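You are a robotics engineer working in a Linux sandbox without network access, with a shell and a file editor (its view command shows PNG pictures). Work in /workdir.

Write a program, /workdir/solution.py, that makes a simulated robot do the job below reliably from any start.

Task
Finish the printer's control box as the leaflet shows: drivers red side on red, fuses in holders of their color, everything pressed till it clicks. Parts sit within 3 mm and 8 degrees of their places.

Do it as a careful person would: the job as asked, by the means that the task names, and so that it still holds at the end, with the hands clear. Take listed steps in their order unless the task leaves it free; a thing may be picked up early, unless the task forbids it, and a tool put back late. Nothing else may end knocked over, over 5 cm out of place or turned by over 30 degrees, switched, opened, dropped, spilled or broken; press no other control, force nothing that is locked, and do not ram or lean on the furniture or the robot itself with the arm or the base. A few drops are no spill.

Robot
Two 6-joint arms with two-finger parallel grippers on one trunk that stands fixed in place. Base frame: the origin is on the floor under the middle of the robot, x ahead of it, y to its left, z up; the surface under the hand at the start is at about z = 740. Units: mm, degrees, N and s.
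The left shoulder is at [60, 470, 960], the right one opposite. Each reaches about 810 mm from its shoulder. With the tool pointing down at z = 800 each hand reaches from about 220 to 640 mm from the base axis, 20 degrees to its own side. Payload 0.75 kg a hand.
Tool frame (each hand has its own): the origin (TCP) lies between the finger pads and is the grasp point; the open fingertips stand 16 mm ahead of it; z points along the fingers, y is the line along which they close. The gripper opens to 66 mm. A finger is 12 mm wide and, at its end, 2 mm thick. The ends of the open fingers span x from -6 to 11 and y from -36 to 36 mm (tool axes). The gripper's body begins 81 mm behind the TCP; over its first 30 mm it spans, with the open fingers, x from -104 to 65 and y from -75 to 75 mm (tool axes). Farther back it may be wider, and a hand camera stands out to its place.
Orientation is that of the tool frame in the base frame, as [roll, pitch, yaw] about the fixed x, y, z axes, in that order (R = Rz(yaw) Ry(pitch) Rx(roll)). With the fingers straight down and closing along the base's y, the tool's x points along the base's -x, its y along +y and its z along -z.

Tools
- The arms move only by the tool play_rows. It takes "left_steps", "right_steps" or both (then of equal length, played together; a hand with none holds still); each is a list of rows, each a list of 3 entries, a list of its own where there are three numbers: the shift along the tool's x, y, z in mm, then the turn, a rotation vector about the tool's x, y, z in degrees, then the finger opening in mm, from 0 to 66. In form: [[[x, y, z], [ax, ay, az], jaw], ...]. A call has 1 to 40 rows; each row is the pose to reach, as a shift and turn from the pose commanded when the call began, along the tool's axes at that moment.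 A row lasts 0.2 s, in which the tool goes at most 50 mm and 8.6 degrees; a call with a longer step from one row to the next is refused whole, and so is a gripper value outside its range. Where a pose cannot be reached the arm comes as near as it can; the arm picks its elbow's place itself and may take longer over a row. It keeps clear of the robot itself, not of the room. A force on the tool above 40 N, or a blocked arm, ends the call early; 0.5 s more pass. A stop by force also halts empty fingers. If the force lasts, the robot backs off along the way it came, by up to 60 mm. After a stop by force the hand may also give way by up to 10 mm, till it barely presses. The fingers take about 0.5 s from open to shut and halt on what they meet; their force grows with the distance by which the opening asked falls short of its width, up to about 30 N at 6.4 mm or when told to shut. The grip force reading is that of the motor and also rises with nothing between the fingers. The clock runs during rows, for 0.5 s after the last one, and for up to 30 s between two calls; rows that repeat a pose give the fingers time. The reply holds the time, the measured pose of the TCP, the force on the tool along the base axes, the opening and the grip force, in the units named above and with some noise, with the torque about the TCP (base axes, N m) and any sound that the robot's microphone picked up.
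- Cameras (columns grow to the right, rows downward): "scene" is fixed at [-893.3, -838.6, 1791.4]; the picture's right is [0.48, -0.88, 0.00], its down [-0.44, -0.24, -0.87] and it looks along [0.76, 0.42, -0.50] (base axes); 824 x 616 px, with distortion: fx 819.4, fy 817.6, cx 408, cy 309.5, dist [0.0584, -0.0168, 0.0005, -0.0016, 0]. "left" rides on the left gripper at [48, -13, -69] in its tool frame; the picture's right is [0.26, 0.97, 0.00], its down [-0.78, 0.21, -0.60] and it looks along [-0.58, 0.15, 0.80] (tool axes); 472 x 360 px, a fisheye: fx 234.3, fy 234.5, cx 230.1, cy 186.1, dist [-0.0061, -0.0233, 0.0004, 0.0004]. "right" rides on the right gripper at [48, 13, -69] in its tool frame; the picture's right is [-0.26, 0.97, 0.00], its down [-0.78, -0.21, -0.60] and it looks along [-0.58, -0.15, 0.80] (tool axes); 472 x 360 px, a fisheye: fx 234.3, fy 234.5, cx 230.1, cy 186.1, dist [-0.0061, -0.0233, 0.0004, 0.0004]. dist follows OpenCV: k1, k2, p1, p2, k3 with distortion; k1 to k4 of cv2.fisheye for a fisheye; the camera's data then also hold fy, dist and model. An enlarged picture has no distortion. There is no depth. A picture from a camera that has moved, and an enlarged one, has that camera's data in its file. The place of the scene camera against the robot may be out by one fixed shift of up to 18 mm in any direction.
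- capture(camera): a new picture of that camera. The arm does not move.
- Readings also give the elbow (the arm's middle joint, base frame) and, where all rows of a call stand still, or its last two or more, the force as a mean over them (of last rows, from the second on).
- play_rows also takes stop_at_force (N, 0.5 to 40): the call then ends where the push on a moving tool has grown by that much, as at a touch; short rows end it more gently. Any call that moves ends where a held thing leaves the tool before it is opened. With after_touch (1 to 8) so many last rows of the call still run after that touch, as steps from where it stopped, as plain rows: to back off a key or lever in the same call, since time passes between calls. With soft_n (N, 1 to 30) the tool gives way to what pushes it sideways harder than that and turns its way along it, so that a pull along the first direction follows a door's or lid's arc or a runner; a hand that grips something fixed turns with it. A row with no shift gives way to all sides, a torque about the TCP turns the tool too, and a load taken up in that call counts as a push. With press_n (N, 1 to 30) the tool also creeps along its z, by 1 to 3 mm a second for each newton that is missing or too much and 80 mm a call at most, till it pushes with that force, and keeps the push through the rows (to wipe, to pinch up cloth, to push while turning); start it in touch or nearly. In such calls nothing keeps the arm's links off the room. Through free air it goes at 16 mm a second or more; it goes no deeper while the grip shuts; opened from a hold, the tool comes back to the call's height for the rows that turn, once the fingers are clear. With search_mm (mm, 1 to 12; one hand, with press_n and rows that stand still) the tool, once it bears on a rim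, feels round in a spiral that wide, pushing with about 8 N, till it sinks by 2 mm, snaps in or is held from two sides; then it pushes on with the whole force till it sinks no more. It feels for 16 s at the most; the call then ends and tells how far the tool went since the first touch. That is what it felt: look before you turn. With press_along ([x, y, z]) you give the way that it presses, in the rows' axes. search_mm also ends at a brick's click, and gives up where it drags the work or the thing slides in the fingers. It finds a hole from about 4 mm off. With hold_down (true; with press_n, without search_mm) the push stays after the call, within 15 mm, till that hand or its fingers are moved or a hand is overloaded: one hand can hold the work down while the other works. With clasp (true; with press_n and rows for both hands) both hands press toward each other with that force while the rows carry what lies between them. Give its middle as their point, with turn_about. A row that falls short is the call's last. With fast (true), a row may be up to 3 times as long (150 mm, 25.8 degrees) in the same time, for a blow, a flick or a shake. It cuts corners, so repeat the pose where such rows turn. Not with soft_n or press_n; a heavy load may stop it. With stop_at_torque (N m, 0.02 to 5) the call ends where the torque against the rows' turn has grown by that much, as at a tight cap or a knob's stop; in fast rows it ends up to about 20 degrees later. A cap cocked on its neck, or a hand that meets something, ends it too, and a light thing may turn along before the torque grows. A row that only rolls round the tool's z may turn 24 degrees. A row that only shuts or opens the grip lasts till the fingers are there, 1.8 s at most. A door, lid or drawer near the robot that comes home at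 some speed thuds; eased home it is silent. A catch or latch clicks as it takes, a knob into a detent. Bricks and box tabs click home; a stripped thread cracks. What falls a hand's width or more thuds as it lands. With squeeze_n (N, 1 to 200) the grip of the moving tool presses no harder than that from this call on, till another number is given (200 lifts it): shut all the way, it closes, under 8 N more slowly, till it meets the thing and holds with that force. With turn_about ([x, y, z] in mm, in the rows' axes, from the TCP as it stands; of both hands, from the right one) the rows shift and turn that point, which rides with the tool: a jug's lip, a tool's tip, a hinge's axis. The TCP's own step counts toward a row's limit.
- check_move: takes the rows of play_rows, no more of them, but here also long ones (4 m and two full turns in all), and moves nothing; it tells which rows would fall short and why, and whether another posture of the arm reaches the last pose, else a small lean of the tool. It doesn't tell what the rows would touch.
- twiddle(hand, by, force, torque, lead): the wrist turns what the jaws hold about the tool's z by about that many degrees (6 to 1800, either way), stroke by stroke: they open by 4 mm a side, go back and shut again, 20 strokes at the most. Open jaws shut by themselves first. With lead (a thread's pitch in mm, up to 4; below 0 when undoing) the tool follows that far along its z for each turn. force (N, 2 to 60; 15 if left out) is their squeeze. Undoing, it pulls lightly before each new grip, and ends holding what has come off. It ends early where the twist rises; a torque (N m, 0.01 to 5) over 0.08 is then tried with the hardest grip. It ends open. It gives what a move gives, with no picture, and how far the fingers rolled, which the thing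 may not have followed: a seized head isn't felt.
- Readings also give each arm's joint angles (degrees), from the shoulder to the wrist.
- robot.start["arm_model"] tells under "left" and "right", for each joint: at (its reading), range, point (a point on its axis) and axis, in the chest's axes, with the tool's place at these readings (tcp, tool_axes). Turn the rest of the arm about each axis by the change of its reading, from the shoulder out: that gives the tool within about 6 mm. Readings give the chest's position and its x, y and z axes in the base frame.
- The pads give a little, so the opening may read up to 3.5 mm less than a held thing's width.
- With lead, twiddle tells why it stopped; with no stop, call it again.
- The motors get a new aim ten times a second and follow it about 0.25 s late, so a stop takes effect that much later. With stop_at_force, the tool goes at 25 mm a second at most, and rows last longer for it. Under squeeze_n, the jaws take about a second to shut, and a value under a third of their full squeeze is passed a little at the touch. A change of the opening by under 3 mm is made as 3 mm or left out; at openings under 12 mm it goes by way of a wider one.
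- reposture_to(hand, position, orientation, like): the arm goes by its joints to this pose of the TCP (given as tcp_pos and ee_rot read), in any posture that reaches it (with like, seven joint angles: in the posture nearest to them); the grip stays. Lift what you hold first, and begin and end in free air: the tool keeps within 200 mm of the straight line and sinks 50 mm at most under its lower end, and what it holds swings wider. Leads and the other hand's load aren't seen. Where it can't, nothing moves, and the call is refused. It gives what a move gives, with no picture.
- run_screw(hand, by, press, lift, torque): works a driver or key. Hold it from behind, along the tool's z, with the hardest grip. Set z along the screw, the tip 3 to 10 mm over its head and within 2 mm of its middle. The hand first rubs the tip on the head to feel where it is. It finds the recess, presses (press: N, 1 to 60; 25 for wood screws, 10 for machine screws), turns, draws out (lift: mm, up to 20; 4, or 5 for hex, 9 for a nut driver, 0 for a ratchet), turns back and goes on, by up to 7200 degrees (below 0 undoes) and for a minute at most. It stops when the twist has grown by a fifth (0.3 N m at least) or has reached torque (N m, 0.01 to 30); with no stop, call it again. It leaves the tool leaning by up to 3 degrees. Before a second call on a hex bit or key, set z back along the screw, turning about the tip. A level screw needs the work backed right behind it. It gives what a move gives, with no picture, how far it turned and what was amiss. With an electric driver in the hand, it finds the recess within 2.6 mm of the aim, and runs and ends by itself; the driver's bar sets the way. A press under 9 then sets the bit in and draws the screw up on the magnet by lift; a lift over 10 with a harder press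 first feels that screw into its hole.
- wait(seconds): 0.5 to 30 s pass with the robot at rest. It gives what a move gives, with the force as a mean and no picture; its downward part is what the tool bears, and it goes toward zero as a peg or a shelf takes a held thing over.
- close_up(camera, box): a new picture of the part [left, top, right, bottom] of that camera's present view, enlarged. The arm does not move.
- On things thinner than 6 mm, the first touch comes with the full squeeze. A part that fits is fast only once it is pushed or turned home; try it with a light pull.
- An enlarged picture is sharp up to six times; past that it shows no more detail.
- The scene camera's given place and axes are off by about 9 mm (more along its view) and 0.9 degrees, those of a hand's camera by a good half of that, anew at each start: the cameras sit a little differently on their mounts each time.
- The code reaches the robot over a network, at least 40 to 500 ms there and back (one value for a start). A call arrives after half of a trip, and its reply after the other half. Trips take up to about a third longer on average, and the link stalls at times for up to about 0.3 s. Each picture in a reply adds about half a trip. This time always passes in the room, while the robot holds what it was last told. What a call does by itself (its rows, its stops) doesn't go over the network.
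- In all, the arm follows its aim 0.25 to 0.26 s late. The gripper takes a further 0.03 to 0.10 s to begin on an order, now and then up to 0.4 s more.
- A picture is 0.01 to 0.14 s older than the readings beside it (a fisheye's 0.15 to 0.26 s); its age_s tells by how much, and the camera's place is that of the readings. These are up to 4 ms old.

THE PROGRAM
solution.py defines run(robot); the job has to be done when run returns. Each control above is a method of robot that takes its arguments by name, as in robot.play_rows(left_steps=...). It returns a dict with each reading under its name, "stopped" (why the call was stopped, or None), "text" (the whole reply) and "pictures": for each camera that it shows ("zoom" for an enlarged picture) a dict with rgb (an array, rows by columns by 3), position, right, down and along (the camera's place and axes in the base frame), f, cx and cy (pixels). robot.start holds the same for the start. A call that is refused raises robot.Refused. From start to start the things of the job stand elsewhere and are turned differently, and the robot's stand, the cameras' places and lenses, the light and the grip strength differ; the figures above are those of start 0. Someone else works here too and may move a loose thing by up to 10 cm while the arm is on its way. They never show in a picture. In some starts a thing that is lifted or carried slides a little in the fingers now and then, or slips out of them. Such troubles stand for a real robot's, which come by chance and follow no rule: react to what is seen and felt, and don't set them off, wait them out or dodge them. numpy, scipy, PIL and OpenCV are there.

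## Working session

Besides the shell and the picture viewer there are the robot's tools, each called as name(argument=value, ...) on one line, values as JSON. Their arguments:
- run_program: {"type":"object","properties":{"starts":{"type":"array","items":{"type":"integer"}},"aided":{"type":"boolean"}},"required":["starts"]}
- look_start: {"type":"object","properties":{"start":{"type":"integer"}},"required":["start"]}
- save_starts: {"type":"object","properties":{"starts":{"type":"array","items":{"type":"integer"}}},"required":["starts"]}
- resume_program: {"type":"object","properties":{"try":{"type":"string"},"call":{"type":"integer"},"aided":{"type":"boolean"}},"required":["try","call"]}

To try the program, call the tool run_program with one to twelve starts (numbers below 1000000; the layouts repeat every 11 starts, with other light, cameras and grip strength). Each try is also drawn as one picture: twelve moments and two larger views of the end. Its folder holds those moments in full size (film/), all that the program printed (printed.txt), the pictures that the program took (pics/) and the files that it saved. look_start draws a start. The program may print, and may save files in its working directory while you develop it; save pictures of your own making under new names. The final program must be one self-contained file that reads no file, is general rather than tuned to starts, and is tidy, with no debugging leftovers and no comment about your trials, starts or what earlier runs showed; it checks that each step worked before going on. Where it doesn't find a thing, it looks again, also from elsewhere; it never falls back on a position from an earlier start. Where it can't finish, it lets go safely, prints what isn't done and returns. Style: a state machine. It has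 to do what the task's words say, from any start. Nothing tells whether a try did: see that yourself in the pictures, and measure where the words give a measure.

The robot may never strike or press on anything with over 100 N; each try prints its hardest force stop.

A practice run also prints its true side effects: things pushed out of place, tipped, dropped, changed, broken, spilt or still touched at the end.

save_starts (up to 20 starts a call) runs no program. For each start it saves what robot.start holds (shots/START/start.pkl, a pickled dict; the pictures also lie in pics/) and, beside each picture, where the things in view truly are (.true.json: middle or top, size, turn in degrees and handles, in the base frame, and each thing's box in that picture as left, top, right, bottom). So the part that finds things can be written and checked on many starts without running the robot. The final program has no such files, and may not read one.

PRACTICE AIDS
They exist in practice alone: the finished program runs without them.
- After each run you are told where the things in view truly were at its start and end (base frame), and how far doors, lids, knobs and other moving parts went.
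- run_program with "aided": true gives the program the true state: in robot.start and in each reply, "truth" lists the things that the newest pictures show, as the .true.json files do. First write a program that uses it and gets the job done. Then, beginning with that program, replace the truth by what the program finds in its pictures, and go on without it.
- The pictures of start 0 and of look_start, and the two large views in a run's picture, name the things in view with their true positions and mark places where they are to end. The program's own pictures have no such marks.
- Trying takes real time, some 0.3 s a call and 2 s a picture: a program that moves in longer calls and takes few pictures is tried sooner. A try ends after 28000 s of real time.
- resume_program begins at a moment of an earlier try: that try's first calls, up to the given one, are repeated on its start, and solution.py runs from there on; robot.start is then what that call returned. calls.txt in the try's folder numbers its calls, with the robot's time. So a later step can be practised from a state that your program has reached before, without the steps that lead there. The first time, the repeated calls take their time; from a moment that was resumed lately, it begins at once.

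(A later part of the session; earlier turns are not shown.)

```bash
cd /workdir; cat src/c_vision.py src/e_bench.py
```

```text
# ---------------------------------------------------------------------------------------------
# Seeing: finding a model in a picture by its colours, and fitting it to the edges
# ---------------------------------------------------------------------------------------------


def unit(vector):
    return vector / length(vector)[..., None]


def project(lens, points):
    """Pixels of points that are given in the camera's axes."""
    across = length(points[..., :2])[..., None] + 1e-9
    if lens.get("model") == "fisheye":
        angle = np.arctan2(across, points[..., 2:])
        radius = angle * np.polyval([*lens["dist"][::-1], 1], angle ** 2)
    else:
        radius = across / np.maximum(points[..., 2:], 1e-3)
    focal = lens["f"], lens.get("fy", lens["f"])
    return points[..., :2] / across * radius * focal + (lens["cx"] - 0.5, lens["cy"] - 0.5)


class View:
    """A picture, the pose of its camera, and the (shape, pose) pairs that may hide things in it."""

    def __init__(self, picture, camera, screens=()):
        self.lens, self.camera, self.screens = picture, camera, list(screens)
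        channels = np.array([[1 / 3, 1, 0.5], [1 / 3, -1, 0.5], [1 / 3, 0, -1]], np.float32)
        self.colour = cv2.GaussianBlur(picture["rgb"].astype(np.float32), (0, 0), 0.8) @ channels

    @property
    def eye(self):
        return self.camera[:3, 3]

    def move(self, change):
        """Correct the place of the camera, and of its own fingers, which are the first screen."""
        self.camera = change @ self.camera
        self.screens = [(shape, change @ pose) for shape, pose in self.screens[:1]] + self.screens[1:]

    def behind(self, shape, pose):
        """The same view with one more screen."""
        view = copy.copy(self)
        view.screens = self.screens + [(shape, pose)]
        return view

    def pixels(self, points):
        return project(self.lens, carry(inverse(self.camera), points))

    def shows(self, pixels):
        inside = ((pixels > 4) & (pixels < np.array(self.colour.shape[1::-1]) - 5)).all(-1)
        if self.lens.get("model") == "fisheye":
            inside &= length(pixels - (self.lens["cx"], self.lens["cy"])) < self.lens["f"] * 0.97
        return inside

    def exposure(self, shape, pose):
        """The share of a posed shape that no screen hides."""
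        way = carry(pose, shape.points) - self.eye
        return np.mean(cast(self.screens, self.eye, unit(way))[0] > length(way) - 2)

    def sample(self, pixels, blur=0.0):
        colour = cv2.GaussianBlur(self.colour, (0, 0), blur) if blur > 0.7 else self.colour
        return cv2.remap(colour, pixels.astype(np.float32), None, cv2.INTER_LINEAR, None, cv2.BORDER_REPLICATE)

    def evidence(self, grid):
        """For each paint, from -1 to 1: how much better than what is known it explains each point."""
        pixels = self.pixels(grid)
        colour = self.sample(pixels, 0.35 * np.median(length(np.diff(pixels, axis=1))))
        level = colour[..., :1] + 15
        tone = np.concatenate([np.log(level / 130), colour[..., 1:] / level], -1)
        misfit = np.stack([0.5 * (((tone - mean) / stray) ** 2).sum(-1) + np.log(stray).sum()
                           for mean, stray in zip(TONE, STRAY)]).clip(max=1.0)
        known = cast(self.screens, self.eye, unit(grid - self.eye).reshape(-1, 3))[1].reshape(grid.shape[:2])
        ground = np.full(known.shape, np.inf)
        for paint in np.unique(known):
            near = cv2.dilate((known == paint).astype(np.uint8), np.ones((3, 3))) > 0
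            ground[near] = np.minimum(ground, misfit[paint])[near]
        clear = self.shows(pixels) & (cv2.dilate((known == PAINT["hidden"]).astype(np.uint8), np.ones((3, 3))) == 0)
        return ((ground - misfit) / 3).clip(-1, 1).astype(np.float32) * clear


class Outline:
    """Points along those edges of a posed shape that a view shows."""

    def __init__(self, shape, pose, view, ground, most):
        front = (shape.normal @ carry(inverse(pose), view.eye) > shape.offset)[shape.beside]
        wanted = np.where(shape.smooth, front[:, 0] != front[:, 1], front.any(1))
        wanted &= shape.paint[shape.beside[:, 0]] != PAINT["hidden"]
        wanted &= (carry(inverse(view.camera) @ pose, shape.edges)[..., 2] > 5).all(1)
        edge = np.flatnonzero(wanted)
        ends = view.pixels(carry(pose, shape.edges[edge]))
        count = np.minimum(length(ends[:, 1] - ends[:, 0]) / 4 + 0.6, 400).astype(int)
        share = (np.arange(count.sum()) - np.repeat(count.cumsum() - count, count) + 0.5) / np.repeat(count, count)
        edge = np.repeat(edge, count)
        along = shape.edges[edge, 1] - shape.edges[edge, 0]
        points = shape.edges[edge, 0] + along * share[:, None]
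        keep = np.flatnonzero(view.shows(view.pixels(carry(pose, points))))
        keep = keep[np.linspace(0, len(keep) - 1, min(len(keep), most)).astype(int)]
        edge, along, points = edge[keep], along[keep] @ pose[:3, :3].T, points[keep]

        world = carry(pose, points)
        depth = length(world - view.eye)
        aside = unit(np.cross(world - view.eye, along)) * (0.8 * depth / view.lens["f"])[:, None]
        tangent = unit(view.pixels(world + 0.01 * unit(along)) - view.pixels(world))
        normal = tangent[:, ::-1] * (1, -1)
        normal *= np.sign(((view.pixels(world + aside) - view.pixels(world)) * normal).sum(1))[:, None]
        rays = unit(np.r_[world + aside, world - aside] - view.eye)
        reach, face = (found.reshape(2, -1) for found in shape.cast(pose, view.eye, rays))
        screened = cast(view.screens, view.eye, rays)[0].reshape(2, -1)
        paint = np.where(np.isfinite(reach), shape.paint[face], PAINT[ground])
        paint[screened < reach] = PAINT["any"]
        same = paint[0] == paint[1]
        seen = ((shape.solid[face] == shape.solid[shape.beside[edge, 0]]) & np.isfinite(reach)).any(0)
        seen &= (reach.min(0) > depth * (1 - 5 / view.lens["f"]) - 0.25) & (screened > depth).all(0)
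        seen &= (paint != PAINT["hidden"]).all(0)
        seen &= ~(same & ((shape.normal[face[0]] * shape.normal[face[1]]).sum(1) > 0.9))
        self.view, self.points, self.normal = view, points[seen], normal[seen]
        self.sign, self.weight = CONTRAST[paint[0], paint[1]][seen], np.where(same, 0.25, 1.0)[seen]

    def strength(self, slope):
        """How strongly these colour steps across each point speak for its edge."""
        slope, sign = slope * (1, 0.8, 0.8), self.sign[:, None]
        right = np.where(sign == 0, 0.6 * np.abs(slope), np.maximum(slope * sign, 0))
        return np.maximum(length(right) - 1.5 * length(np.maximum(-slope * sign, 0)), 0)

    def match(self, pose, sigma):
        """For each point: how many pixels off the likeliest edge lies, and how good that edge is."""
        reach = int(2.5 * sigma) + 4
        steps = np.arange(-reach, reach + 1)
        line = self.view.pixels(carry(pose, self.points))[:, None] + steps[:, None] * self.normal[:, None]
        aside = self.normal[:, None, ::-1] * (1.5, -1.5)
        colour = sum(self.view.sample(line + aside * i) for i in (-1, 0, 1)) / 3
        strength = self.strength(colour[:, 2:] - colour[:, :-2])
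        before, here, after = strength[:, :-2], strength[:, 1:-1], strength[:, 2:]
        peak = (here > before) & (here >= after)
        off = steps[2:-2] + np.where(peak, 0.5 * (before - after) / np.minimum(before - 2 * here + after, -1e-6), 0)
        quality = peak * here ** 2 / (here ** 2 + 81) * np.exp(-0.5 * (off / sigma) ** 2)
        return off[np.arange(len(off)), quality.argmax(1)], quality.max(1)

    def likely_shifts(self, pose, slack, count):
        """The poses, shifted across the line of sight by up to `slack`, at which the edges suit best."""
        points = carry(pose, self.points)
        centre = points.mean(0)
        grid = facing_grid(self.view.eye, centre, slack / 20, 20)
        moves = self.view.pixels(grid) - self.view.pixels(centre)
        blur = max(length(moves[20, 21]), 1.2)
        pixels, across = self.view.pixels(points)[:, None] + moves.reshape(-1, 2), self.normal[:, None] * blur
        step = self.strength(self.view.sample(pixels + across, blur) - self.view.sample(pixels - across, blur))
        score = (self.weight @ (step / (step + 15))).reshape(grid.shape[:2]).astype(np.float32)
        tops = score == cv2.dilate(score, np.ones((3, 3)))
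        return [shift(*point - centre) @ pose for point in grid[tops][np.argsort(-score[tops])[:count]]]


def fit(shape, pose, views, spread, sigmas, ground="table", prior=None, most=600):
    """Move a shape onto the edges in the views. Gives its pose and the share of edges found.

    `spread` tells how far, along and about its own axes, it may lie from `prior`.
    """
    prior = pose if prior is None else prior
    stiffness = np.diag(1.0 / np.square(spread))
    for sigma in sigmas:
        outlines = [Outline(shape, pose, view, ground, most) for view in views]
        outlines = [outline for outline in outlines if len(outline.points)]
        for _ in range(2):
            normal, pull = stiffness.copy(), -stiffness @ gap(prior, pose)
            for outline in outlines:
                off, quality = outline.match(pose, sigma)
                pixels = outline.view.pixels(carry(pose, outline.points + 0.1 * np.eye(4, 3, -1)[:, None]))
                slope = ((pixels[1:] - pixels[0]) * outline.normal).sum(-1).T / 0.1
                slope = np.c_[slope, np.radians(np.cross(outline.points, slope))]
                weight = outline.weight * quality / (2 * sigma) ** 2
                normal += slope.T @ (slope * weight[:, None])
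                pull += slope.T @ (weight * off)
            pose = pose @ nudge(np.linalg.solve(normal, pull))
    found = sum(outline.match(pose, sigmas[-1])[1] @ outline.weight for outline in outlines)
    return pose, found / (sum(outline.weight.sum() for outline in outlines) + 10)


def best_fit(shape, prior, guesses, views, spread):
    """Fit closely from the expected pose and coarsely from other guesses, and polish what suits best."""
    starts = [(prior, (3, 2, 1.2)), *((guess, (10, 6, 3.5, 2, 1.2)) for guess in guesses)]
    tried = [fit(shape, start, views, spread, sigmas, "any", prior, 250) for start, sigmas in starts]
    return fit(shape, max(tried, key=lambda one: one[1])[0], views, spread, (2, 1.2, 1.2), "any", prior, 1500)


def facing_grid(eye, centre, cell, half):
    """A square grid of points round `centre`, across the line of sight."""
    sight = unit(centre - eye)
    across = unit(np.cross(sight, np.eye(3)[np.abs(sight).argmin()]))
    steps = np.arange(-half, half + 1) * cell
    return centre + steps[None, :, None] * across + steps[:, None, None] * np.cross(sight, across)


def colour_fit(shape, pose, view):
    """The share of a posed shape, as far as it is in sight, that has the right colours."""
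    grid = facing_grid(view.eye, carry(pose, shape.middle), shape.radius / 28, 28)
    evidence, rays = view.evidence(grid).reshape(len(PAINT), -1), unit(grid - view.eye).reshape(-1, 3)
    depth, face = shape.cast(pose, view.eye, rays)
    seen = np.flatnonzero((depth < cast(view.screens, view.eye, rays)[0]) & view.shows(view.pixels(grid)).ravel())
    return evidence[shape.paint[face[seen]], seen].sum() / (len(seen) + 100)


def likely_poses(shape, view, centre, slack, attitudes, count):
    """Try each attitude at all places within `slack` of `centre`; give the poses that suit best."""
    cell, half = shape.radius / 15, 15
    spare = int(slack / cell) + 1
    grid = facing_grid(view.eye, centre, cell, half + spare)
    windows = np.lib.stride_tricks.sliding_window_view(view.evidence(grid), (2 * spare + 1,) * 2, (1, 2))
    rays = unit(grid[spare:-spare, spare:-spare] - view.eye).reshape(-1, 3)
    found = []
    for attitude in attitudes:
        pose = placed(attitude, centre) @ shift(*-shape.middle)
        depth, face = shape.cast(pose, view.eye, rays)
        hit = np.flatnonzero(np.isfinite(depth))
        score = windows[(shape.paint[face[hit]], *np.divmod(hit, 2 * half + 1))].sum(0)
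        row, column = np.unravel_index(score.argmax(), score.shape)
        found.append((score.max(), shift(*grid[row + half, column + half] - centre) @ pose))
    return [pose for _, pose in sorted(found, key=lambda one: -one[0])[:count]]


def peaks(evidence, grid, size, count):
    """The points of a grid at which the evidence forms a patch of about this radius."""
    sigma = 0.45 * size / length(grid[0, 1] - grid[0, 0])
    patch = cv2.GaussianBlur(evidence.clip(0), (0, 0), sigma)
    patch -= cv2.GaussianBlur(patch, (0, 0), 3 * sigma)
    tops = (patch == cv2.dilate(patch, np.ones((int(4 * sigma) | 1,) * 2))) & (patch > 0.08)
    return grid[tops][np.argsort(-patch[tops])[:count]]


def landings(shape, pose, eye, scene):
    """Slide a pose along the line of sight. Gives where it rests on the table, and on a thing of the scene."""
    sight = unit(carry(pose, shape.middle) - eye)
    pose = shift(*sight * (TABLE - carry(pose, shape.corners)[:, 2].min()) / sight[2]) @ pose
    back = 100 / -sight[2]
    while scene and back > 0:
        room = clearance(solid_hull(shape, shift(*-sight * back) @ pose), scene)
        if room < -1.5:
            return [pose, shift(*-sight * back) @ pose]
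        back -= max(room, 0.7)
    return [pose]


def recognise(shape, view, guesses, spread, slack=np.inf):
    """Fit each guess and then poses near the best. Gives the pose, and from 0 to 1 how well it agrees."""
    sight = carry(guesses[0], shape.middle) - view.eye
    reach = min(shape.radius / 12, slack / 4)
    sigmas = np.geomspace(max(reach * view.lens["f"] / length(sight), 2), 1.2, 5)

    def tried(guess, prior):
        pose, edges = fit(shape, guess, [view], spread, sigmas, prior=prior, most=300)
        astray = length(pose[:3, 3] - guesses[0][:3, 3]) / slack
        return edges + 0.5 * colour_fit(shape, pose, view) - 0.08 * astray, pose, prior

    best = max((tried(guess, guess) for guess in guesses), key=lambda one: one[0])
    for _ in range(3):
        merit, pose, prior = best
        ways = 1.5 * reach * np.r_[pose[:3, :2].T, [3 * unit(sight)]]
        near = [shift(*way) @ placed(prior, pose[:3, 3]) for way in np.r_[ways, -ways]]
        best = max(best, *(tried(guess, prior) for guess in near), key=lambda one: one[0])
        if best[0] < merit + 0.02:
            break
    pose, edges = fit(shape, best[1], [view], np.maximum(spread, 3), (2, 1.2, 1.2), prior=best[2], most=1500)
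    return pose, edges if shape.large else (2 * edges + colour_fit(shape, pose, view)) / 3


def follow(shape, pose, view, slack, swing=4.0, attitudes=()):
    """Find a thing again within `slack` and `swing` of a pose, or turned as one of `attitudes`."""
    guesses = [pose] + likely_poses(shape, view, carry(pose, shape.middle), slack, [pose, *attitudes], 4)
    outline = Outline(shape, pose, view, "table", 250)
    if len(outline.points):
        guesses += outline.likely_shifts(pose, slack, 4)
    return recognise(shape, view, guesses, (slack / 2,) * 3 + (swing,) * 3, slack)


def levelled(pose):
    return shift(*pose[:3, 3]) @ turn(z=heading(pose[:, 0]))


# ---------------------------------------------------------------------------------------------
# The things of the job
# ---------------------------------------------------------------------------------------------

X, Y, Z = np.eye(3)


@dataclass(eq=False)
class Grip:
    """A way to take hold of a thing, in its own frame."""
    centre: tuple       # the point between the pads
    axis: np.ndarray    # the line along which they close
    width: float
    depth: float        # how far the fingertips reach past the centre
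    firm: bool = True   # fit for handing over, and not only for a short carry

    def from_above(self):
        """The two hand poses that take this grip along the thing's own vertical."""
        return [shift(*self.centre) @ pointing(heading(self.axis) + side) @ shift(z=self.depth) for side in (90, -90)]


@dataclass(eq=False)
class Kind:
    name: str
    shape: Shape
    paints: tuple           # the colours that give it away from afar
    rests: tuple            # the attitudes in which it can lie
    grips: tuple = ()       # for picking it up
    fitting: tuple = ()     # for pressing it home
    turns: tuple = (0,)     # about its vertical, under which it fits as well
    entry: float = 0.0      # how far above its seat it begins to go in
    play: float = 0.0       # how far off it may be there
    snug: float = 0.0       # how far above its seat the catch begins to resist

    def attitudes(self):
        return [turn(z=yaw) @ rest for rest in self.rests for yaw in range(0, 360, 12)]


BOX_KIND = Kind("box", BOX, ("green",), (turn(),), grips=(
    *(Grip((x, y, 53), Y, depth, 3) for x, y, _, depth, _, _ in FITTINGS if y == DRIVER_SEATS[0][1]),
    *(Grip((x, y, 53), X, 16.85, 3) for x, y, _ in DRIVER_SEATS),
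    *(Grip((x, -31, 53), Y, 23.6, 3) for x in (-50, -33, -16)),
    Grip((-33, -31, 53), X, 53.6, 3)))
DRIVER_KIND = Kind(
    "driver", DRIVER, ("black", "white", "red", "gold"),
    (turn(y=-103.6), turn(y=103.6), turn(x=104), turn(x=-104), turn(), turn(x=180)),
    grips=(Grip((0, 0, 2.3), Y, 20.4, 7), Grip((0, 0, 2.3), X, 15.2, 7), Grip((0, 0, 5.8), Z, 22.6, 7, False)),
    fitting=(Grip((0, 0, 12), X, 9, 3.5), Grip((0, 0, 12), Y, 14, 3.5)), entry=5.5, play=1.0, snug=1.2)
FUSE_KINDS = {
    paint: Kind(
        f"{paint} fuse", shape, (paint,), (turn(y=-88), turn(x=180), turn(x=90), turn()),
        grips=(Grip((0, 0, 4), Y, 18.4, 3), Grip((0, 0, 4), X, 4.9, 4), Grip((0, 0, 3), Z, 19.2, 3, False)),
        fitting=(Grip((0, 0, 8), X, 5.9, 4),), turns=(0, 180), entry=6.6, play=1.3, snug=4.2)
    for paint, shape in FUSES.items()
}
COVER_KIND = Kind(
    "cover", COVER, ("teal",), (turn(),),
    grips=(Grip((0, 3, 49), Y, 30, 6, False),), fitting=(Grip((0, 3, 49), Y, 30, 7),),
    entry=12, play=1.5, snug=4)
KNOB_GRIPS = tuple(Grip((0, 0, 9), turn(z=yaw)[:3, 0], 24.4, 4) for yaw in range(0, 180, 30))
KNOB_KIND = Kind(
    "knob", KNOB, ("orange",), (turn(), turn(x=180), turn(x=90)),
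    grips=(*KNOB_GRIPS, Grip((0, 0, 9), Z, 18, 5, False)), fitting=KNOB_GRIPS,
    turns=tuple(range(0, 360, 20)), entry=9, play=1.3, snug=2.5)
RACK_KIND = Kind("rack", RACK, ("white",), (turn(),))

# The leaflet's steps in their order: what goes where on the box.
STEPS = [
    *((DRIVER_KIND, shift(*seat)) for seat in DRIVER_SEATS),
    *((FUSE_KINDS[paint], shift(*seat)) for paint, seat in FUSE_SEATS.items()),
    (COVER_KIND, shift(*COVER_SEAT)),
    (KNOB_KIND, shift(*SHAFT, COVER_TOP + 1)),
]


class Thing:
    def __init__(self, kind, pose, shape):
        self.kind, self.pose, self.shape = kind, pose, shape

    @property
    def middle(self):
        return carry(self.pose, self.shape.middle)

    @property
    def top(self):
        """Four points just above the thing."""
        low, high = self.shape.corners.min(0), self.shape.corners.max(0)
        return carry(self.pose, lattice(*0.7 * np.c_[low, high][:2], [min(high[2], 60) + 2]))


class Bench:
    """What is known to lie on the table, and the steps that are left."""

    def __init__(self):
        self.things, self.steps = [], list(STEPS)
        self.fitted = []        # the steps that are done
        self.missed = []        # things that were not found again, to be kept clear of till they are

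    def all(self, kind):
        return [thing for thing in self.things if thing.kind is kind]

    @property
    def box(self):
        return next(iter(self.all(BOX_KIND)), None)

    @property
    def closed(self):
        return any(kind is COVER_KIND for kind, _ in self.fitted)

    @property
    def deck(self):
        """The height of the face on which a thing comes to lie that falls on the box."""
        return COVER_TOP if self.closed else BOARD_TOP

    def assembly(self, without=None):
        """The shape of the box with the parts that are fitted."""
        return Shape(BOX.solids + [(carry(step[1], rings), paint) for step in self.fitted if step is not without
                                   for rings, paint in step[0].shape.solids])

    def seat_under(self, part):
        """The present step's seat, turned to suit, if this part stands in it or on its rim."""
        for yaw in part.kind.turns:
            seat = self.steps[0][1] @ turn(z=yaw)
            miss = gap(self.box.pose @ seat, part.pose)
            if length(miss[:2]) < 6 and miss[2] < part.kind.entry + 3 and length(miss[3:]) < 13:
                return seat
        return None

    def paints(self, kind):
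        return COVER_KIND.paints if kind is BOX_KIND and self.closed else kind.paints

    def missing(self, *held):
        wanted = Counter([BOX_KIND, RACK_KIND, *(kind for kind, _ in self.steps)])
        return list(wanted - Counter(thing.kind for thing in self.things + list(held)))

    def scene(self, *without):
        return [(thing.shape, thing.pose) for thing in self.things if thing not in without]

    def obstacles(self, *without):
        return self.scene(*without) + [(thing.shape, thing.pose) for thing in self.missed] + [STAND, FAR_END]

    def add(self, thing):
        self.things.append(thing)
        if thing.kind not in self.missing():
            self.missed = [other for other in self.missed if other.kind is not thing.kind]

    def miss(self, thing):
        self.things.remove(thing)
        self.missed += [thing] if thing.shape.large else []

    def fit(self, part):
        """The present step is done with this part."""
        self.things.remove(part)
        self.fitted.append(self.steps.pop(0))
        self.box.shape = self.assembly()

    def unfit(self, step):
        """This step has to be done again, before the others."""
        self.fitted = [other for other in self.fitted if other is not step]
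        self.steps.insert(0, step)
        self.box.shape = self.assembly()
```

```bash
cd /workdir; cat src/d_arm.py
```

```text
# ---------------------------------------------------------------------------------------------
# The arms
# ---------------------------------------------------------------------------------------------

TIP = shift(3.1, 0, 16.5)       # from the TCP to the hand's frame
WRIST = (-3.1, 0, -216.3)       # the middle of the wrist in the hand's frame
UPPER_ARM, FOREARM, STRETCH = np.hypot(60, 300), 300.0, 599.0
LOWEST = np.array([-120, -100, 8, -120, 14, -166])
HIGHEST = np.array([120, 68, 172, 120, 121, 166])
STIFFNESS = np.array([43, 265, 227, 10.9, 37, 10.4])    # of the joints, in N m a radian
FRICTION = np.array([0.33, 0.8, 0.55, 0.7, 0.5, 0.7])   # how far each trails its aim
SAG = np.array([0, -0.45, 0.1, 0, 0, 0])
UP = np.array([0.0, 0.0, 1.0])


class Trouble(Exception):
    """A step did not work."""


def lattice(*axes):
    return np.stack(np.meshgrid(*axes), -1).reshape(-1, len(axes))


@functools.lru_cache
def gripper_hull(opening, outward):
    """Points on the gripper in the hand's frame, each with the radius that it stands for."""
    groups = []
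    for back in (0, 3, 6, 10, 15, 22, 30, 40, 55, 75):
        share = min(back / 40, 1.4)
        across = opening / 2 + np.array([4 * share, 1.6 + 17.8 * share])
        along = np.linspace(-5 - 14.6 * share, 5 + 7.8 * share, 4)
        groups.append((lattice(along, np.r_[across, -across], [-back]), 0.04 * back))
    groups.append((lattice((36, 53), (-10 - 13 * outward, 10 - 13 * outward), (-79, -92)), 9))
    groups.append((lattice(np.linspace(-97, 52, 8), np.linspace(-66, 66, 7), [-107]), 14))
    groups.append((lattice((-95, -45, 5, 50), (-64, 0, 64), (-140,)), 22))
    groups.append((lattice([0], [0], (-180, -216)), 50))
    return np.concatenate([np.c_[points, [radius] * len(points)] for points, radius in groups])


class Link:
    """The robot, and what it last reported."""

    def __init__(self, robot):
        self.robot, self.latest = robot, robot.start
        self.clicked = self.popped = False      # whether a catch was heard to take, or to let go

    def call(self, name, **arguments):
        try:
            reply = getattr(self.robot, name)(**arguments)
        except self.robot.Refused as refusal:
            raise Trouble(f"{name} was refused: {refusal}") from None
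        if "left_tcp_pos" in reply:
            self.latest = reply
        heard = str(reply.get("heard"))
        self.clicked = (self.clicked or "snap" in heard or "click" in heard) and "pop" not in heard
        self.popped |= "pop" in heard
        return reply


class Hand:
    """One arm. Joint angles are as the motors count them; poses are where the hand truly is."""

    def __init__(self, link, side):
        self.link, self.side, self.outward = link, side, 1 if side == "left" else -1
        self.shoulder = np.add(link.latest["arm_model"][side]["point"][1], link.latest["chest position"])
        self.error = np.zeros(12)   # offsets of the joints, then of the hand on the wrist
        self.aim, self.jaw = self.angles, min(self.width, 66.0)
        self.lags = {}              # how far the joints trailed, by the ways in which they moved
        self.slack = SAG            # how far they trailed when the hand last came to rest in free air
        self.load = self.hold = self.held_width = None  # the thing in the fingers, and its pose there
        picture = link.latest["pictures"][side]
        self.lens = {key: value for key, value in picture.items() if key != "rgb"}
        axes = Rotation.from_matrix(np.transpose([picture[key] for key in ("right", "down", "along")]))
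        self.camera = inverse(self.pose) @ shift(*picture["position"]) @ turn(*axes.as_rotvec(degrees=True))
        self.home = shift(self.shoulder[0] + 250, self.shoulder[1] * 0.9, TABLE + 260) @ pointing(0)

    # Readings

    @property
    def width(self):
        return self.link.latest[f"{self.side}_grip_width"]

    @property
    def angles(self):
        reading = self.link.latest
        rotation = Rotation.from_euler("xyz", reading[f"{self.side}_ee_rot"], degrees=True)
        return self.solve(shift(*reading[f"{self.side}_tcp_pos"]) @ turn(*rotation.as_rotvec(degrees=True)) @ TIP)

    @property
    def pose(self):
        return self.pose_at(self.angles)

    @property
    def slipped(self):
        return self.load is not None and self.width < self.held_width * 0.5

    # Kinematics

    def elbow(self, q):
        return shift(*self.shoulder) @ turn(z=q[0]) @ turn(y=q[1]) @ shift(60, 0, 300) @ turn(y=q[2] - 90)

    def forward(self, q):
        wrist = self.elbow(q) @ shift(FOREARM) @ turn(x=q[3]) @ turn(y=q[4]) @ turn(x=q[5]) @ turn(y=90)
        return wrist @ shift(*np.negative(WRIST))

    def reach_for(self, wrist):
        """The first three angles, which bring the wrist to this point or as near as they can."""
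        way = wrist - self.shoulder
        span = np.clip(length(way), 100, STRETCH)
        raised, bend = np.degrees(np.arccos([
            (UPPER_ARM ** 2 + span ** 2 - FOREARM ** 2) / (2 * UPPER_ARM * span),
            (UPPER_ARM ** 2 + FOREARM ** 2 - span ** 2) / (2 * UPPER_ARM * FOREARM)]))
        crank = heading((300, 60))
        return np.array([heading(way), heading((way[2], length(way[:2]))) - raised - crank, 180 + crank - bend])

    def solve(self, pose):
        arm = self.reach_for(carry(pose, WRIST))
        m = inverse(turn(z=arm[0]) @ turn(y=arm[1] + arm[2] - 90)) @ pose @ turn(y=-90)
        wrist = np.arctan2(m[1, 0], -m[2, 0]), np.arccos(np.clip(m[0, 0], -1, 1)), np.arctan2(m[0, 1], m[0, 2])
        return np.r_[arm, np.degrees(wrist)]

    def pose_at(self, q, error=None):
        error = self.error if error is None else error
        return self.forward(q + error[:6]) @ nudge(error[6:])

    def joints(self, pose):
        return self.solve(pose @ inverse(nudge(self.error[6:]))) - self.error[:6]

    def strain(self, pose):
        """How awkward a pose is for this arm: 0 if easy, infinite if out of its reach."""
        if not 230 < length(carry(pose, WRIST) - self.shoulder) < STRETCH - 4:
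            return np.inf
        q = self.joints(pose)
        room = np.minimum(q - LOWEST, HIGHEST - q)
        if room.min() < 0:
            return np.inf
        tight = np.maximum(1 - room / (10, 5, 45, 40, 12, 20), 0)
        return tight @ (1, 1, 3, 1, 2, 3) + abs(q[3]) / 100 + abs(q[5]) / 300

    # The room that the arm takes up

    def hull(self, pose, opening=None):
        points = gripper_hull(round(self.width if opening is None else opening), self.outward)
        return np.c_[carry(pose, points[:, :3]), points[:, 3]]

    def bulk(self, q):
        """The hull together with the forearm and the load."""
        pose, forearm = self.pose_at(q), carry(self.elbow(q), lattice(np.linspace(0, FOREARM, 6), [0], [0]))
        load = [solid_hull(self.load.shape, pose @ self.hold)] if self.load else []
        return np.vstack([self.hull(pose), np.c_[forearm, [45] * 6], *load])

    def solids(self, q=None, without=()):
        q = self.angles if q is None else q
        pose = self.pose_at(q)
        load = [(self.load.shape, pose @ self.hold)] if self.load not in (None, *without) else []
        return [(gripper(round(self.width), self.outward), pose), (FOREARM_SHAPE, self.elbow(q)), *load]

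    # Paths, as lists of joint angles

    def straight(self, start, end, step=12.0):
        way = gap(start, end)
        rows = int(max(length(way[:3]) / step, length(way[3:]) / 3))
        return [self.joints(start @ nudge(way * share)) for share in np.linspace(0, 1, 2 + rows)[1:]]

    def sweep(self, start, end):
        """The wrist goes straight while its own joints turn evenly."""
        first, last = (carry(self.forward(q), WRIST) for q in (start, end))
        rows = int(max(length(last - first) / 30, np.abs(end - start)[3:].max() / 6))
        return [np.r_[self.reach_for(first + (last - first) * share), (start + (end - start) * share)[3:]]
                for share in np.linspace(0, 1, 2 + rows)]

    # Moving

    def play(self, path, jaw=None, rest=0):
        """Aim at each set of angles in turn. Then stay there for `rest` more rows, and set the fingers."""
        aims = [self.aim]
        for q in path:
            step = gap(self.forward(aims[-1]), self.forward(q))
            aims += list(np.linspace(aims[-1], q, 2 + int(max(length(step[:3]) / 42, length(step[3:]) / 7.5)))[1:])
        jaw = self.jaw if jaw is None else float(np.clip(jaw, 0, 66))
        rows = [(q, self.jaw) for q in aims[1:]] + [(aims[-1], jaw)] * rest
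        for first in range(0, len(rows), 40):
            batch, origin = rows[first:first + 40], self.forward(self.aim) @ inverse(TIP)
            steps = [[*gap(origin, self.forward(q) @ inverse(TIP)).reshape(2, 3).tolist(), gape] for q, gape in batch]
            reply = self.link.call("play_rows", **{f"{self.side}_steps": steps})
            problem = reply["stopped"] or ("out of reach" in reply["text"] and "out of reach")
            self.aim, self.jaw = self.angles if problem else batch[-1][0], batch[-1][1]
            if problem:
                raise Trouble(f"the {self.side} hand stopped: {problem}")
            if self.slipped:
                raise Trouble(f"the {self.side} hand has lost the {self.load.kind.name}")

    def settle(self):
        """Command the pose that the hand is in, so that its aim is known."""
        self.aim = self.angles + SAG
        pose = self.forward(self.aim) @ inverse(TIP)
        orientation = Rotation.from_matrix(pose[:3, :3]).as_euler("xyz", degrees=True)
        self.link.call("reposture_to", hand=self.side, position=pose[:3, 3].tolist(), orientation=orientation.tolist())

    def grip(self, jaw):
        self.play([], jaw, rest=5)

    def relax(self):
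        """Stop pushing on whatever the hand touches."""
        self.play([self.angles + self.slack], rest=2)

    def push(self, start, down, aside=0 * UP):
        """From the angles at which the hand touched, press down and to one side with these forces."""
        sideways = self.give(aside)
        sideways += np.tanh(sideways / 0.1) * FRICTION * (1, 0, 0, 1, 1, 0)
        self.play([start + self.slack + self.give(-down * UP) + sideways], rest=3)

    def glide(self, goal, step=5.0):
        """Go on straight from where the hand is. Joints that have no way to go are held still."""
        moving = np.abs(self.joints(goal) - self.angles) > 0.2
        lag = np.where(moving, self.aim - self.angles, self.slack * (0, 1, 1, 0, 1, 0))
        self.play([q + lag for q in self.straight(self.pose, goal, step)], rest=2)

    def draw(self, way, force=0.0):
        """Go straight by this vector, with a lead for the joints' friction and for a force against it."""
        path = self.straight(self.pose, shift(*way) @ self.pose, 8)
        lead = np.tanh((path[0] - self.angles) / 0.1) * FRICTION + SAG + self.give(force * unit(way))
        self.play([q + lead for q in path], rest=2)

    def line_up(self, goal, way, tolerance, tries=4):
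        """Run up to a pose along `way`, again and again, till the aim makes up for the joints' friction."""
        end = self.joints(goal)
        run = end - self.joints(shift(*-20 * way) @ goal)
        sense = np.where(run < -0.05, -1, 1)
        run = sense * np.maximum(np.abs(run), 2.8 * FRICTION)
        lag = self.lags.setdefault(tuple(sense), sense * FRICTION + SAG)
        for attempt in range(tries):
            self.play([end + lag - run * share for share in (1, 1, 1, 0.8, 0.6, 0.4, 0.2, 0.08, 0)], rest=2)
            lag += (end - self.angles).clip(-2, 2) * (0.6 if attempt else 0.9)
            self.slack = self.aim - self.angles
            miss, askew = self.pose[:3, 3] - goal[:3, 3], length(gap(goal, self.pose)[3:])
            if max(length(np.cross(miss, way)), abs(miss @ way) / 2, askew / 2) < tolerance:
                break

    def give(self, force):
        """By how much the joints' aims must lead for the fingertips to push with this force."""
        q = self.angles
        moves = np.array([self.forward(q + step)[:3, 3] - self.forward(q)[:3, 3] for step in 0.01 * np.eye(6)])
        return np.degrees(moves @ force / np.radians(0.01) / 1000 / STIFFNESS)

    # Looking

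    def view(self, picture, screens):
        return View(picture, self.pose @ self.camera, [(fingers(round(self.width), 0.8), self.pose), *screens])

    def overview(self, screens=()):
        return self.view(self.link.call("capture", camera=self.side)["pictures"][self.side], screens)

    def close_up(self, point, radius, screens=()):
        """An enlarged picture of what lies within `radius` of a point."""
        seen = carry(inverse(self.pose @ self.camera), point)
        half = np.clip(self.lens["f"] * np.arctan(radius / length(seen)), 30, 170)
        middle = np.clip(project(self.lens, seen), half, (472 - half, 360 - half))
        box = [float(edge) for edge in (*middle - half, *middle + half)]
        return self.view(self.link.call("close_up", camera=self.side, box=box)["pictures"]["zoom"], screens)

    def calibrate_camera(self):
        """Find from the sight of its own fingers where the camera sits on the hand."""
        view = View(self.overview().lens, self.camera)
        sight = unit(-view.eye)
        guesses = [shift(*sight * depth + (x, y, 0)) for x, y, depth in lattice((-5, 0, 5), (-5, 0, 5), (-8, 0, 8))]
        pose, score = best_fit(fingers(self.width), shift(), guesses, [view], (8, 8, 8, 0.1, 0.1, 0.1))
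        if score > 0.6:
            self.camera = inverse(pose) @ self.camera
        return score > 0.6


def calibrate_arms(hands, sightings):
    """Find the arms' errors from (hand, angles, pose in its frame) of one thing that stands on the table.

    Gives that thing's pose, and by how much each sighting still differs from it.
    """
    usual = np.tile([1, 0.8, 1, 2.5, 2, 3, 3, 3, 3, 0.6, 0.6, 0.6], 2)

    def standing(x):
        return shift(x[0], x[1], TABLE) @ turn(z=x[2])

    def gaps(x):
        errors = dict(zip(hands, x[3:].reshape(2, 12)))
        return np.array([gap(standing(x), hand.pose_at(q, errors[hand]) @ seen) for hand, q, seen in sightings])

    def misfit(x):
        return np.r_[(gaps(x) / (1, 1, 1.5, 0.35, 0.35, 0.35)).ravel(), x[3:] / usual]

    hand, q, seen = sightings[0]
    first = hand.pose_at(q) @ seen
    found = least_squares(misfit, np.r_[first[:2, 3], heading(first[:, 0]), np.zeros(24)], loss="soft_l1").x
    hands[0].error, hands[1].error = found[3:].reshape(2, 12)
    return standing(found), length(gaps(found)[:, :3])
```

```bash
cd /workdir; cat src/f_plan.py
```

```text
# ---------------------------------------------------------------------------------------------
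# Planning: each choice is the cheapest of many candidates, checked for reach and for room
# ---------------------------------------------------------------------------------------------

STANDOFF = 45       # from where a hand looks at what it is about to grip
EASY_REACH = 535    # from the shoulder, with the fingers straight down


@dataclass(eq=False)
class Grasp:
    hand: Hand
    thing: Thing
    use: str            # "fit", "pass", "move" or "pull"
    grip: Grip
    pose: np.ndarray
    hold: np.ndarray    # the thing's pose in the hand, once the fingers have squared it
    opening: float


def cheapest(options, more):
    """Of (cost, option) pairs, the one that is cheapest with the further costs that `more` yields for it."""
    least, best = np.inf, None
    for cost, option in sorted(options, key=lambda pair: pair[0]):
        if cost >= least:
            break
        for cost in itertools.accumulate(more(option), initial=cost):
            if cost >= least:
                break
        else:
            least, best = cost, option
    return least, best


def crowding(hull, scene, least, ample):
    """A cost from 0 to 3 for having less than ample room; infinite under the least."""
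    room = clearance(hull, scene)
    return np.inf if room < least else 3 * max(ample - room, 0) / (ample - least)


def beyond_reach(hand, point):
    return max(length((point - hand.shoulder)[:2]) - EASY_REACH, 0)


def backed(pose, distance):
    return pose @ shift(z=-distance)


class Planner:
    def __init__(self, bench, hands):
        self.bench, self.hands = bench, hands
        self.fitter, self.helper = hands
        self.random = np.random.default_rng(0)
        self.unrest = 0.1   # how much chance counts in a choice; more after a failure

    def other(self, hand):
        return self.hands[hand is self.hands[0]]

    def chance(self):
        return self.random.uniform(0, self.unrest)

    def assign_roles(self):
        """Make that arm the fitter with which the least has to be moved about."""
        def work(hands):
            self.fitter, self.helper = hands
            box = self.bench.box
            parts = [thing for thing in self.bench.things if thing.kind not in (BOX_KIND, RACK_KIND)]
            cost = sum(min(beyond_reach(self.taker(part.pose), part.middle) / 35, 3) for part in parts)
            if self.overreach(box.pose) > 30:
                cost += self.slide()[0] + self.grasp(self.fitter, box, "pull")[0] / 2
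            return cost

        self.fitter, self.helper = min(self.hands, self.hands[::-1], key=work)

    def route(self, hand, goal):
        """A path that rises as far as is needed, crosses over, and comes down on the goal."""
        scene = self.bench.obstacles() + [TABLE_TOP] + self.other(hand).solids(without=[hand.load])

        def room(path):
            return min(clearance(hand.bulk(q), scene) for q in path)

        start, end = hand.angles, hand.joints(goal)
        at_ends = min(room([start]), room([end]), 12)
        options = []
        for back, lift in itertools.product((0, 70), (0, 25, 50, 80, 120, 170, 230)):
            low, high = (hand.joints(shift(-back, 0, lift) @ pose) for pose in (hand.pose, goal))
            low, high = np.clip((low, high), np.min((start, end, LOWEST), 0), np.max((start, end, HIGHEST), 0))
            rising, across, sinking = hand.sweep(start, low), hand.sweep(low, high), hand.sweep(high, end)
            spare = room(across)
            if room(rising + sinking) > at_ends - 4 and spare > 3:
                options.append((spare, rising[1:] + across[1:] + sinking[1:] if back + lift else across[1:]))
                if spare > min(8 + 4 * len(across), 32):
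                    break
        if not options:
            raise Trouble(f"no free way for the {hand.side} hand")
        return max(options, key=lambda option: option[0])[1]

    # Looking

    def vantage(self, hand, targets, distances, tilts, dislike=lambda pose: 0, screens=()):
        """A pose from which the hand's camera sees these points past the screens."""
        point, sight = np.mean(targets, 0), unit(np.array([-0.24, 0.05 * hand.outward, 0.95]))
        scene = self.bench.obstacles() + [TABLE_TOP, *screens]
        options = []
        for yaw, tilt, distance in self.random.uniform(*np.transpose([(-110, 110), tilts, distances]), (700, 3)):
            attitude = pointing(heading(point - hand.shoulder) + yaw, tilt)
            pose = placed(attitude, point - carry(attitude, hand.camera[:3, 3] + sight * distance))
            options.append((hand.strain(pose) + dislike(pose) + self.chance(), pose))

        def more(pose):
            eye = carry(pose, hand.camera[:3, 3])
            hidden = cast(scene, eye, unit(targets - eye))[0] < length(targets - eye) - 2
            yield 8 * hidden.mean()
            yield crowding(hand.bulk(hand.joints(pose)), scene, 18, 40)

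        return cheapest(options, more)[1]

    def watch(self, part, seated):
        """A pose from which the helper sees the fitter put a part on its seat: near, low and across."""
        fitter, helper, seat = self.fitter, self.helper, seated[:3, 3]
        low = fitter.joints(shift(z=part.kind.entry) @ seated @ inverse(fitter.hold))
        foot = carry(shift(z=4) @ seated, part.shape.points[part.shape.points[:, 2] < 4])
        foot = np.r_[foot, seat + lattice(*[(-45, -25, 25, 45)] * 2, [6])]
        own_sight = unit(seat - carry(fitter.pose_at(low), fitter.camera[:3, 3]))

        def dislike(pose):
            sight = seat - carry(pose, helper.camera[:3, 3])
            along_row = abs(unit(sight * (1, 1, 0)) @ self.bench.box.pose[:3, 0]) - 0.72
            askance = 10 * abs(along_row) if part.shape.large else 25 * max(along_row, 0)
            parallax = 1 - abs(unit(sight) @ own_sight)
            return length(sight) / 80 - 4 * parallax + 8 * abs(unit(sight)[2] + 0.6) + askance

        screens = fitter.solids(without=[] if part.shape.large else [part]) + fitter.solids(low, [part])
        return self.vantage(helper, foot, (110 + 1.3 * part.shape.radius, 400), (20, 60), dislike, screens)

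    # Gripping

    def passing(self, hand, thing, hold):
        """(cost, grasp in the thing's frame) for each way in which the fitter can take it from this hold."""
        giver = [(gripper(round(thing.kind.grips[0].width), hand.outward), inverse(hold))]
        ways = []
        for grip, spare in itertools.product(thing.kind.fitting, (16, 12, 9)):
            for pose in grip.from_above():
                grasp = Grasp(self.fitter, thing, "fit", grip, pose, inverse(pose), grip.width + spare)
                hull = np.vstack([self.fitter.hull(backed(pose, back), grasp.opening) for back in (0, 10)])
                tips = hull[:, 3] < 3
                spread = np.degrees(np.arccos(np.clip(pose[:3, 2] @ hold[2, :3], -1, 1)))
                cost = crowding(hull[tips], giver, 0.8, 2.5) + crowding(hull[~tips], giver, 8, 25)
                if np.isfinite(cost) and spread < 155:
                    ways.append((cost + max(spread - 115, 0) / 15 + (16 - spare) / 3.5, grasp))
        return ways

    def holds(self, thing, use):
        """(cost, grip, hand pose, the same if square to the thing, skew) for each way to close on a thing."""
        if use == "fit":
            for grip in thing.kind.fitting:
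                for pose in grip.from_above():
                    yield 0, grip, thing.pose @ pose, thing.pose @ pose, 0
            return
        floor = carry(thing.pose, thing.shape.corners)[:, 2].min() + 0.5
        skews = (0, -10, 10) if use == "pull" else (0, -12, 12, -24, 24, -36, 36)
        offsets = [(0, 0), (0, 0.5)]
        if use == "move":
            offsets += [(0, 1.3), (0, 2.2), *itertools.product((-0.2, 0.2, -0.45, 0.45), (0, 0.5, 1.3))]
        for grip in thing.kind.grips:
            line, at = thing.pose[:3, :3] @ grip.axis, shift(*carry(thing.pose, grip.centre))
            if abs(line[2]) > 0.65 or (use == "pass" and not grip.firm):
                continue
            across = unit(np.cross(line, UP)) * thing.shape.radius
            for way, tilt in itertools.product((line, -line), range(-48, 49, 8)):
                square = turn(z=heading(way) - 90) @ turn(x=heading((length(way[:2]), way[2]))) @ pointing(0, tilt)
                square = square @ shift(z=grip.depth)
                lowest = carry(at @ square, lattice((-5, 5), (-grip.width / 2, grip.width / 2), [0]))[:, 2].min()
                skewed = [(skew, turn(z=skew) @ square) for skew in skews]
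                for aside, shallow in offsets:
                    raised = shift(*aside * across + UP * (max(floor - lowest, 0) + shallow * grip.depth)) @ at
                    cost = abs(tilt) / 30 + 2 * shallow + 7 * abs(aside) + 4 * (not grip.firm)
                    for skew, pose in skewed:
                        yield cost + (skew / 12) ** 2, grip, raised @ pose, raised @ square, skew

    def grasp(self, hand, thing, use, dislike=lambda grasp: 0):
        """The best grasp of a thing by this hand for this use, as (cost, grasp)."""
        scene = self.bench.obstacles(thing) + [(thing.shape, thing.pose)]
        options = []
        for cost, grip, pose, square, skew in self.holds(thing, use):
            for spare in (14, 7) if length(carry(pose, WRIST) - hand.shoulder) < STRETCH else ():
                opening = min(grip.width + spare + abs(skew) / 3, 66)
                grasp = Grasp(hand, thing, use, grip, pose, inverse(square) @ thing.pose, opening)
                options.append((cost + 7 / spare + self.chance(), grasp))

        def more(grasp):
            yield hand.strain(grasp.pose) + dislike(grasp)
            pad = carry(grasp.pose, (0, -grasp.opening, -2))
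            yield 0 if use != "move" or thing.shape.cast(thing.pose, pad, grasp.pose[None, :3, 1])[0] < 99 else np.inf
            yield hand.strain(backed(grasp.pose, STANDOFF)) / 2
            hull = np.vstack([hand.hull(backed(grasp.pose, back), grasp.opening) for back in (0, 8, 20, STANDOFF)])
            yield crowding(hull, scene, 0.5, 4)
            yield crowding(hull[hull[:, 3] > 3], scene + [TABLE_TOP], 6, 20)
            if use == "pass":
                yield min((cost for cost, _ in self.passing(hand, thing, grasp.hold)), default=np.inf)
            if use == "fit":
                yield self.seating(thing, grasp.hold)[0]

        return cheapest(options, more)

    def next_grasp(self, things):
        """How to go on with one of these parts: fit it, hand it over, or else bring it nearer."""
        ways = [(0, self.fitter, "fit"), (1, self.helper, "pass"), *((9, hand, "move") for hand in self.hands)]
        least, best = np.inf, None
        for (extra, hand, use), thing in itertools.product(ways, things):
            if use == "move" and hand is self.taker(thing.pose) and not beyond_reach(hand, thing.middle):
                extra += 10
            if extra < least:
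                cost, grasp = self.grasp(hand, thing, use)
                if cost + extra < least:
                    least, best = cost + extra, grasp
        return best

    def taker(self, pose):
        """The hand that has to pick up a part which lies so."""
        return self.fitter if pose[2, 2] > 0.9 else self.helper

    # Carrying

    def seating(self, thing, hold):
        """The best turn of a held part on the present step's seat, as (cost, pose on the box)."""
        box, seat = self.bench.box, self.bench.steps[0][1]
        options = []
        for yaw in thing.kind.turns:
            pose = box.pose @ seat @ turn(z=yaw) @ inverse(hold)
            options.append((self.fitter.strain(pose) + self.fitter.strain(shift(z=60) @ pose), seat @ turn(z=yaw)))
        return min(options, key=lambda option: option[0])

    def meeting(self, hand):
        """Where to hand a part over, low above the bare table: (giver's pose, fitter's grasp on the part)."""
        fitter, scene = self.fitter, self.bench.obstacles()
        ways = {}
        for cost, grasp in sorted(self.passing(hand, hand.load, hand.hold), key=lambda way: -way[0]):
            both = np.r_[hand.hull(shift()), fitter.hull(hand.hold @ grasp.pose, grasp.opening)]
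            ways[grasp.pose.tobytes()] = cost + self.seating(hand.load, grasp.hold)[0], grasp, both
        options, now = [], hand.angles
        bounds = np.transpose([(260, 560), (-280, 280), (-70, 70), (15, 90), (-20, 20), (0, 2), (0, 1)])
        for x, y, yaw, tilt, lean, flip, rise in self.random.uniform(*bounds, (4000, 7)):
            attitude = pointing(heading((x, y) - hand.shoulder[:2]) + yaw, tilt) @ turn(z=lean + 180 * int(flip))
            for cost, grasp, both in ways.values():
                height = max(24 - (both[:, :3] @ attitude[2, :3] - both[:, 3]).min(), 40) + 90 * rise ** 3
                cost += height / 20 + max(360 - x, 0) / 50 + self.chance()
                options.append((cost, (shift(x, y, TABLE + height) @ attitude, grasp)))

        def more(option):
            giver, taker = option[0], option[0] @ hand.hold @ option[1].pose
            yield hand.strain(giver)
            yield fitter.strain(taker) + fitter.strain(backed(taker, STANDOFF + 20)) / 2
            yield np.abs(hand.joints(giver) - now).max() / 150
            yield crowding(np.array([[*giver[:2, 3], TABLE + 10, 0]]), scene, 15, 60)
            hulls = [fitter.bulk(fitter.joints(backed(taker, back))) for back in (0, STANDOFF + 20)]
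            hulls += [hand.bulk(hand.joints(giver)), hand.hull(backed(giver, STANDOFF))]
            yield crowding(np.vstack(hulls), scene, 12, 30) + crowding(np.vstack(hulls), [TABLE_TOP], 15, 22)

        return cheapest(options, more)[1]

    def spot(self, hand, keep_free):
        """A hand pose that sets the load down at rest, where it can be taken well."""
        thing, shape = hand.load, hand.load.shape
        scene, options = self.bench.obstacles() + list(keep_free), []
        up = -hand.hold[2, :3]
        rests = [rest @ turn(z=yaw) for rest in thing.kind.rests for yaw in thing.kind.turns]
        lying = max(rests, key=lambda rest: rest[2, :3] @ up) @ shift(*-shape.middle)
        lying = shift(z=TABLE - carry(lying, shape.corners)[:, 2].min()) @ lying
        taker = self.taker(lying)
        for x, y, yaw in self.random.uniform((225, -520, 0), (620, 520, 360), (4000, 3)):
            pose = shift(x, y) @ turn(z=yaw) @ lying
            cost = beyond_reach(taker, pose[:3, 3]) / 12 + length(pose[:3, 3] - hand.pose[:3, 3]) / 400
            options.append((cost + max(320 - x, 0) / 80, pose))

        def more(pose):
            yield hand.strain(pose @ inverse(hand.hold))
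            hull = np.vstack([hand.hull(backed(pose @ inverse(hand.hold), back), hand.width + 14) for back in (0, 30)])
            under = solid_hull(shape, pose) * (1, 1, 0, 0) + (0, 0, TABLE + 3, 0)
            edge = max(215 - under[:, 0].min(), 0) / 5
            yield crowding(hull, scene, 8, 22) + crowding(under, scene, 8, 40) + edge

        pose = cheapest(options, more)[1]
        return None if pose is None else pose @ inverse(hand.hold)

    # Sliding the box

    def overreach(self, pose):
        """By how much the farthest seat of a box at this pose is beyond the fitter's easy reach."""
        return max(beyond_reach(self.fitter, (pose @ seat)[:3, 3]) for _, seat in self.bench.steps)

    def track(self, way):
        """The box at places all along a slide."""
        box = self.bench.box
        return [(box.shape, shift(*way * share) @ box.pose) for share in np.linspace(0, 1, 2 + int(length(way) / 25))]

    def in_the_way(self, way):
        track, box = self.track(way), self.bench.box
        blockers = []
        for thing in self.bench.things:
            hull = solid_hull(thing.shape, shift(z=20) @ thing.pose)
            if thing is not box and clearance(hull, track[1:]) < min(14, clearance(hull, track[:1]) - 2):
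                blockers.append(thing)
        return blockers

    def slide(self):
        """(cost, way) to slide the box: toward the fitter's shoulder, as the arm is weak to the side."""
        box, options = self.bench.box, []
        inward = unit((self.fitter.shoulder - box.middle) * (1, 1, 0))
        for veer, distance in lattice(range(-24, 25, 8), range(20, 260, 10)):
            way = carry(turn(z=veer), inward) * distance
            cost = self.overreach(shift(*way) @ box.pose) / 8 + abs(veer) / 16 + distance / 100
            if carry(shift(*way) @ box.pose, BOX.corners)[:, 0].min() > 240:
                options.append((cost + self.chance(), way))

        def more(way):
            yield sum({RACK_KIND: np.inf, COVER_KIND: 5}.get(thing.kind, 2) for thing in self.in_the_way(way))

        return cheapest(options, more)
```

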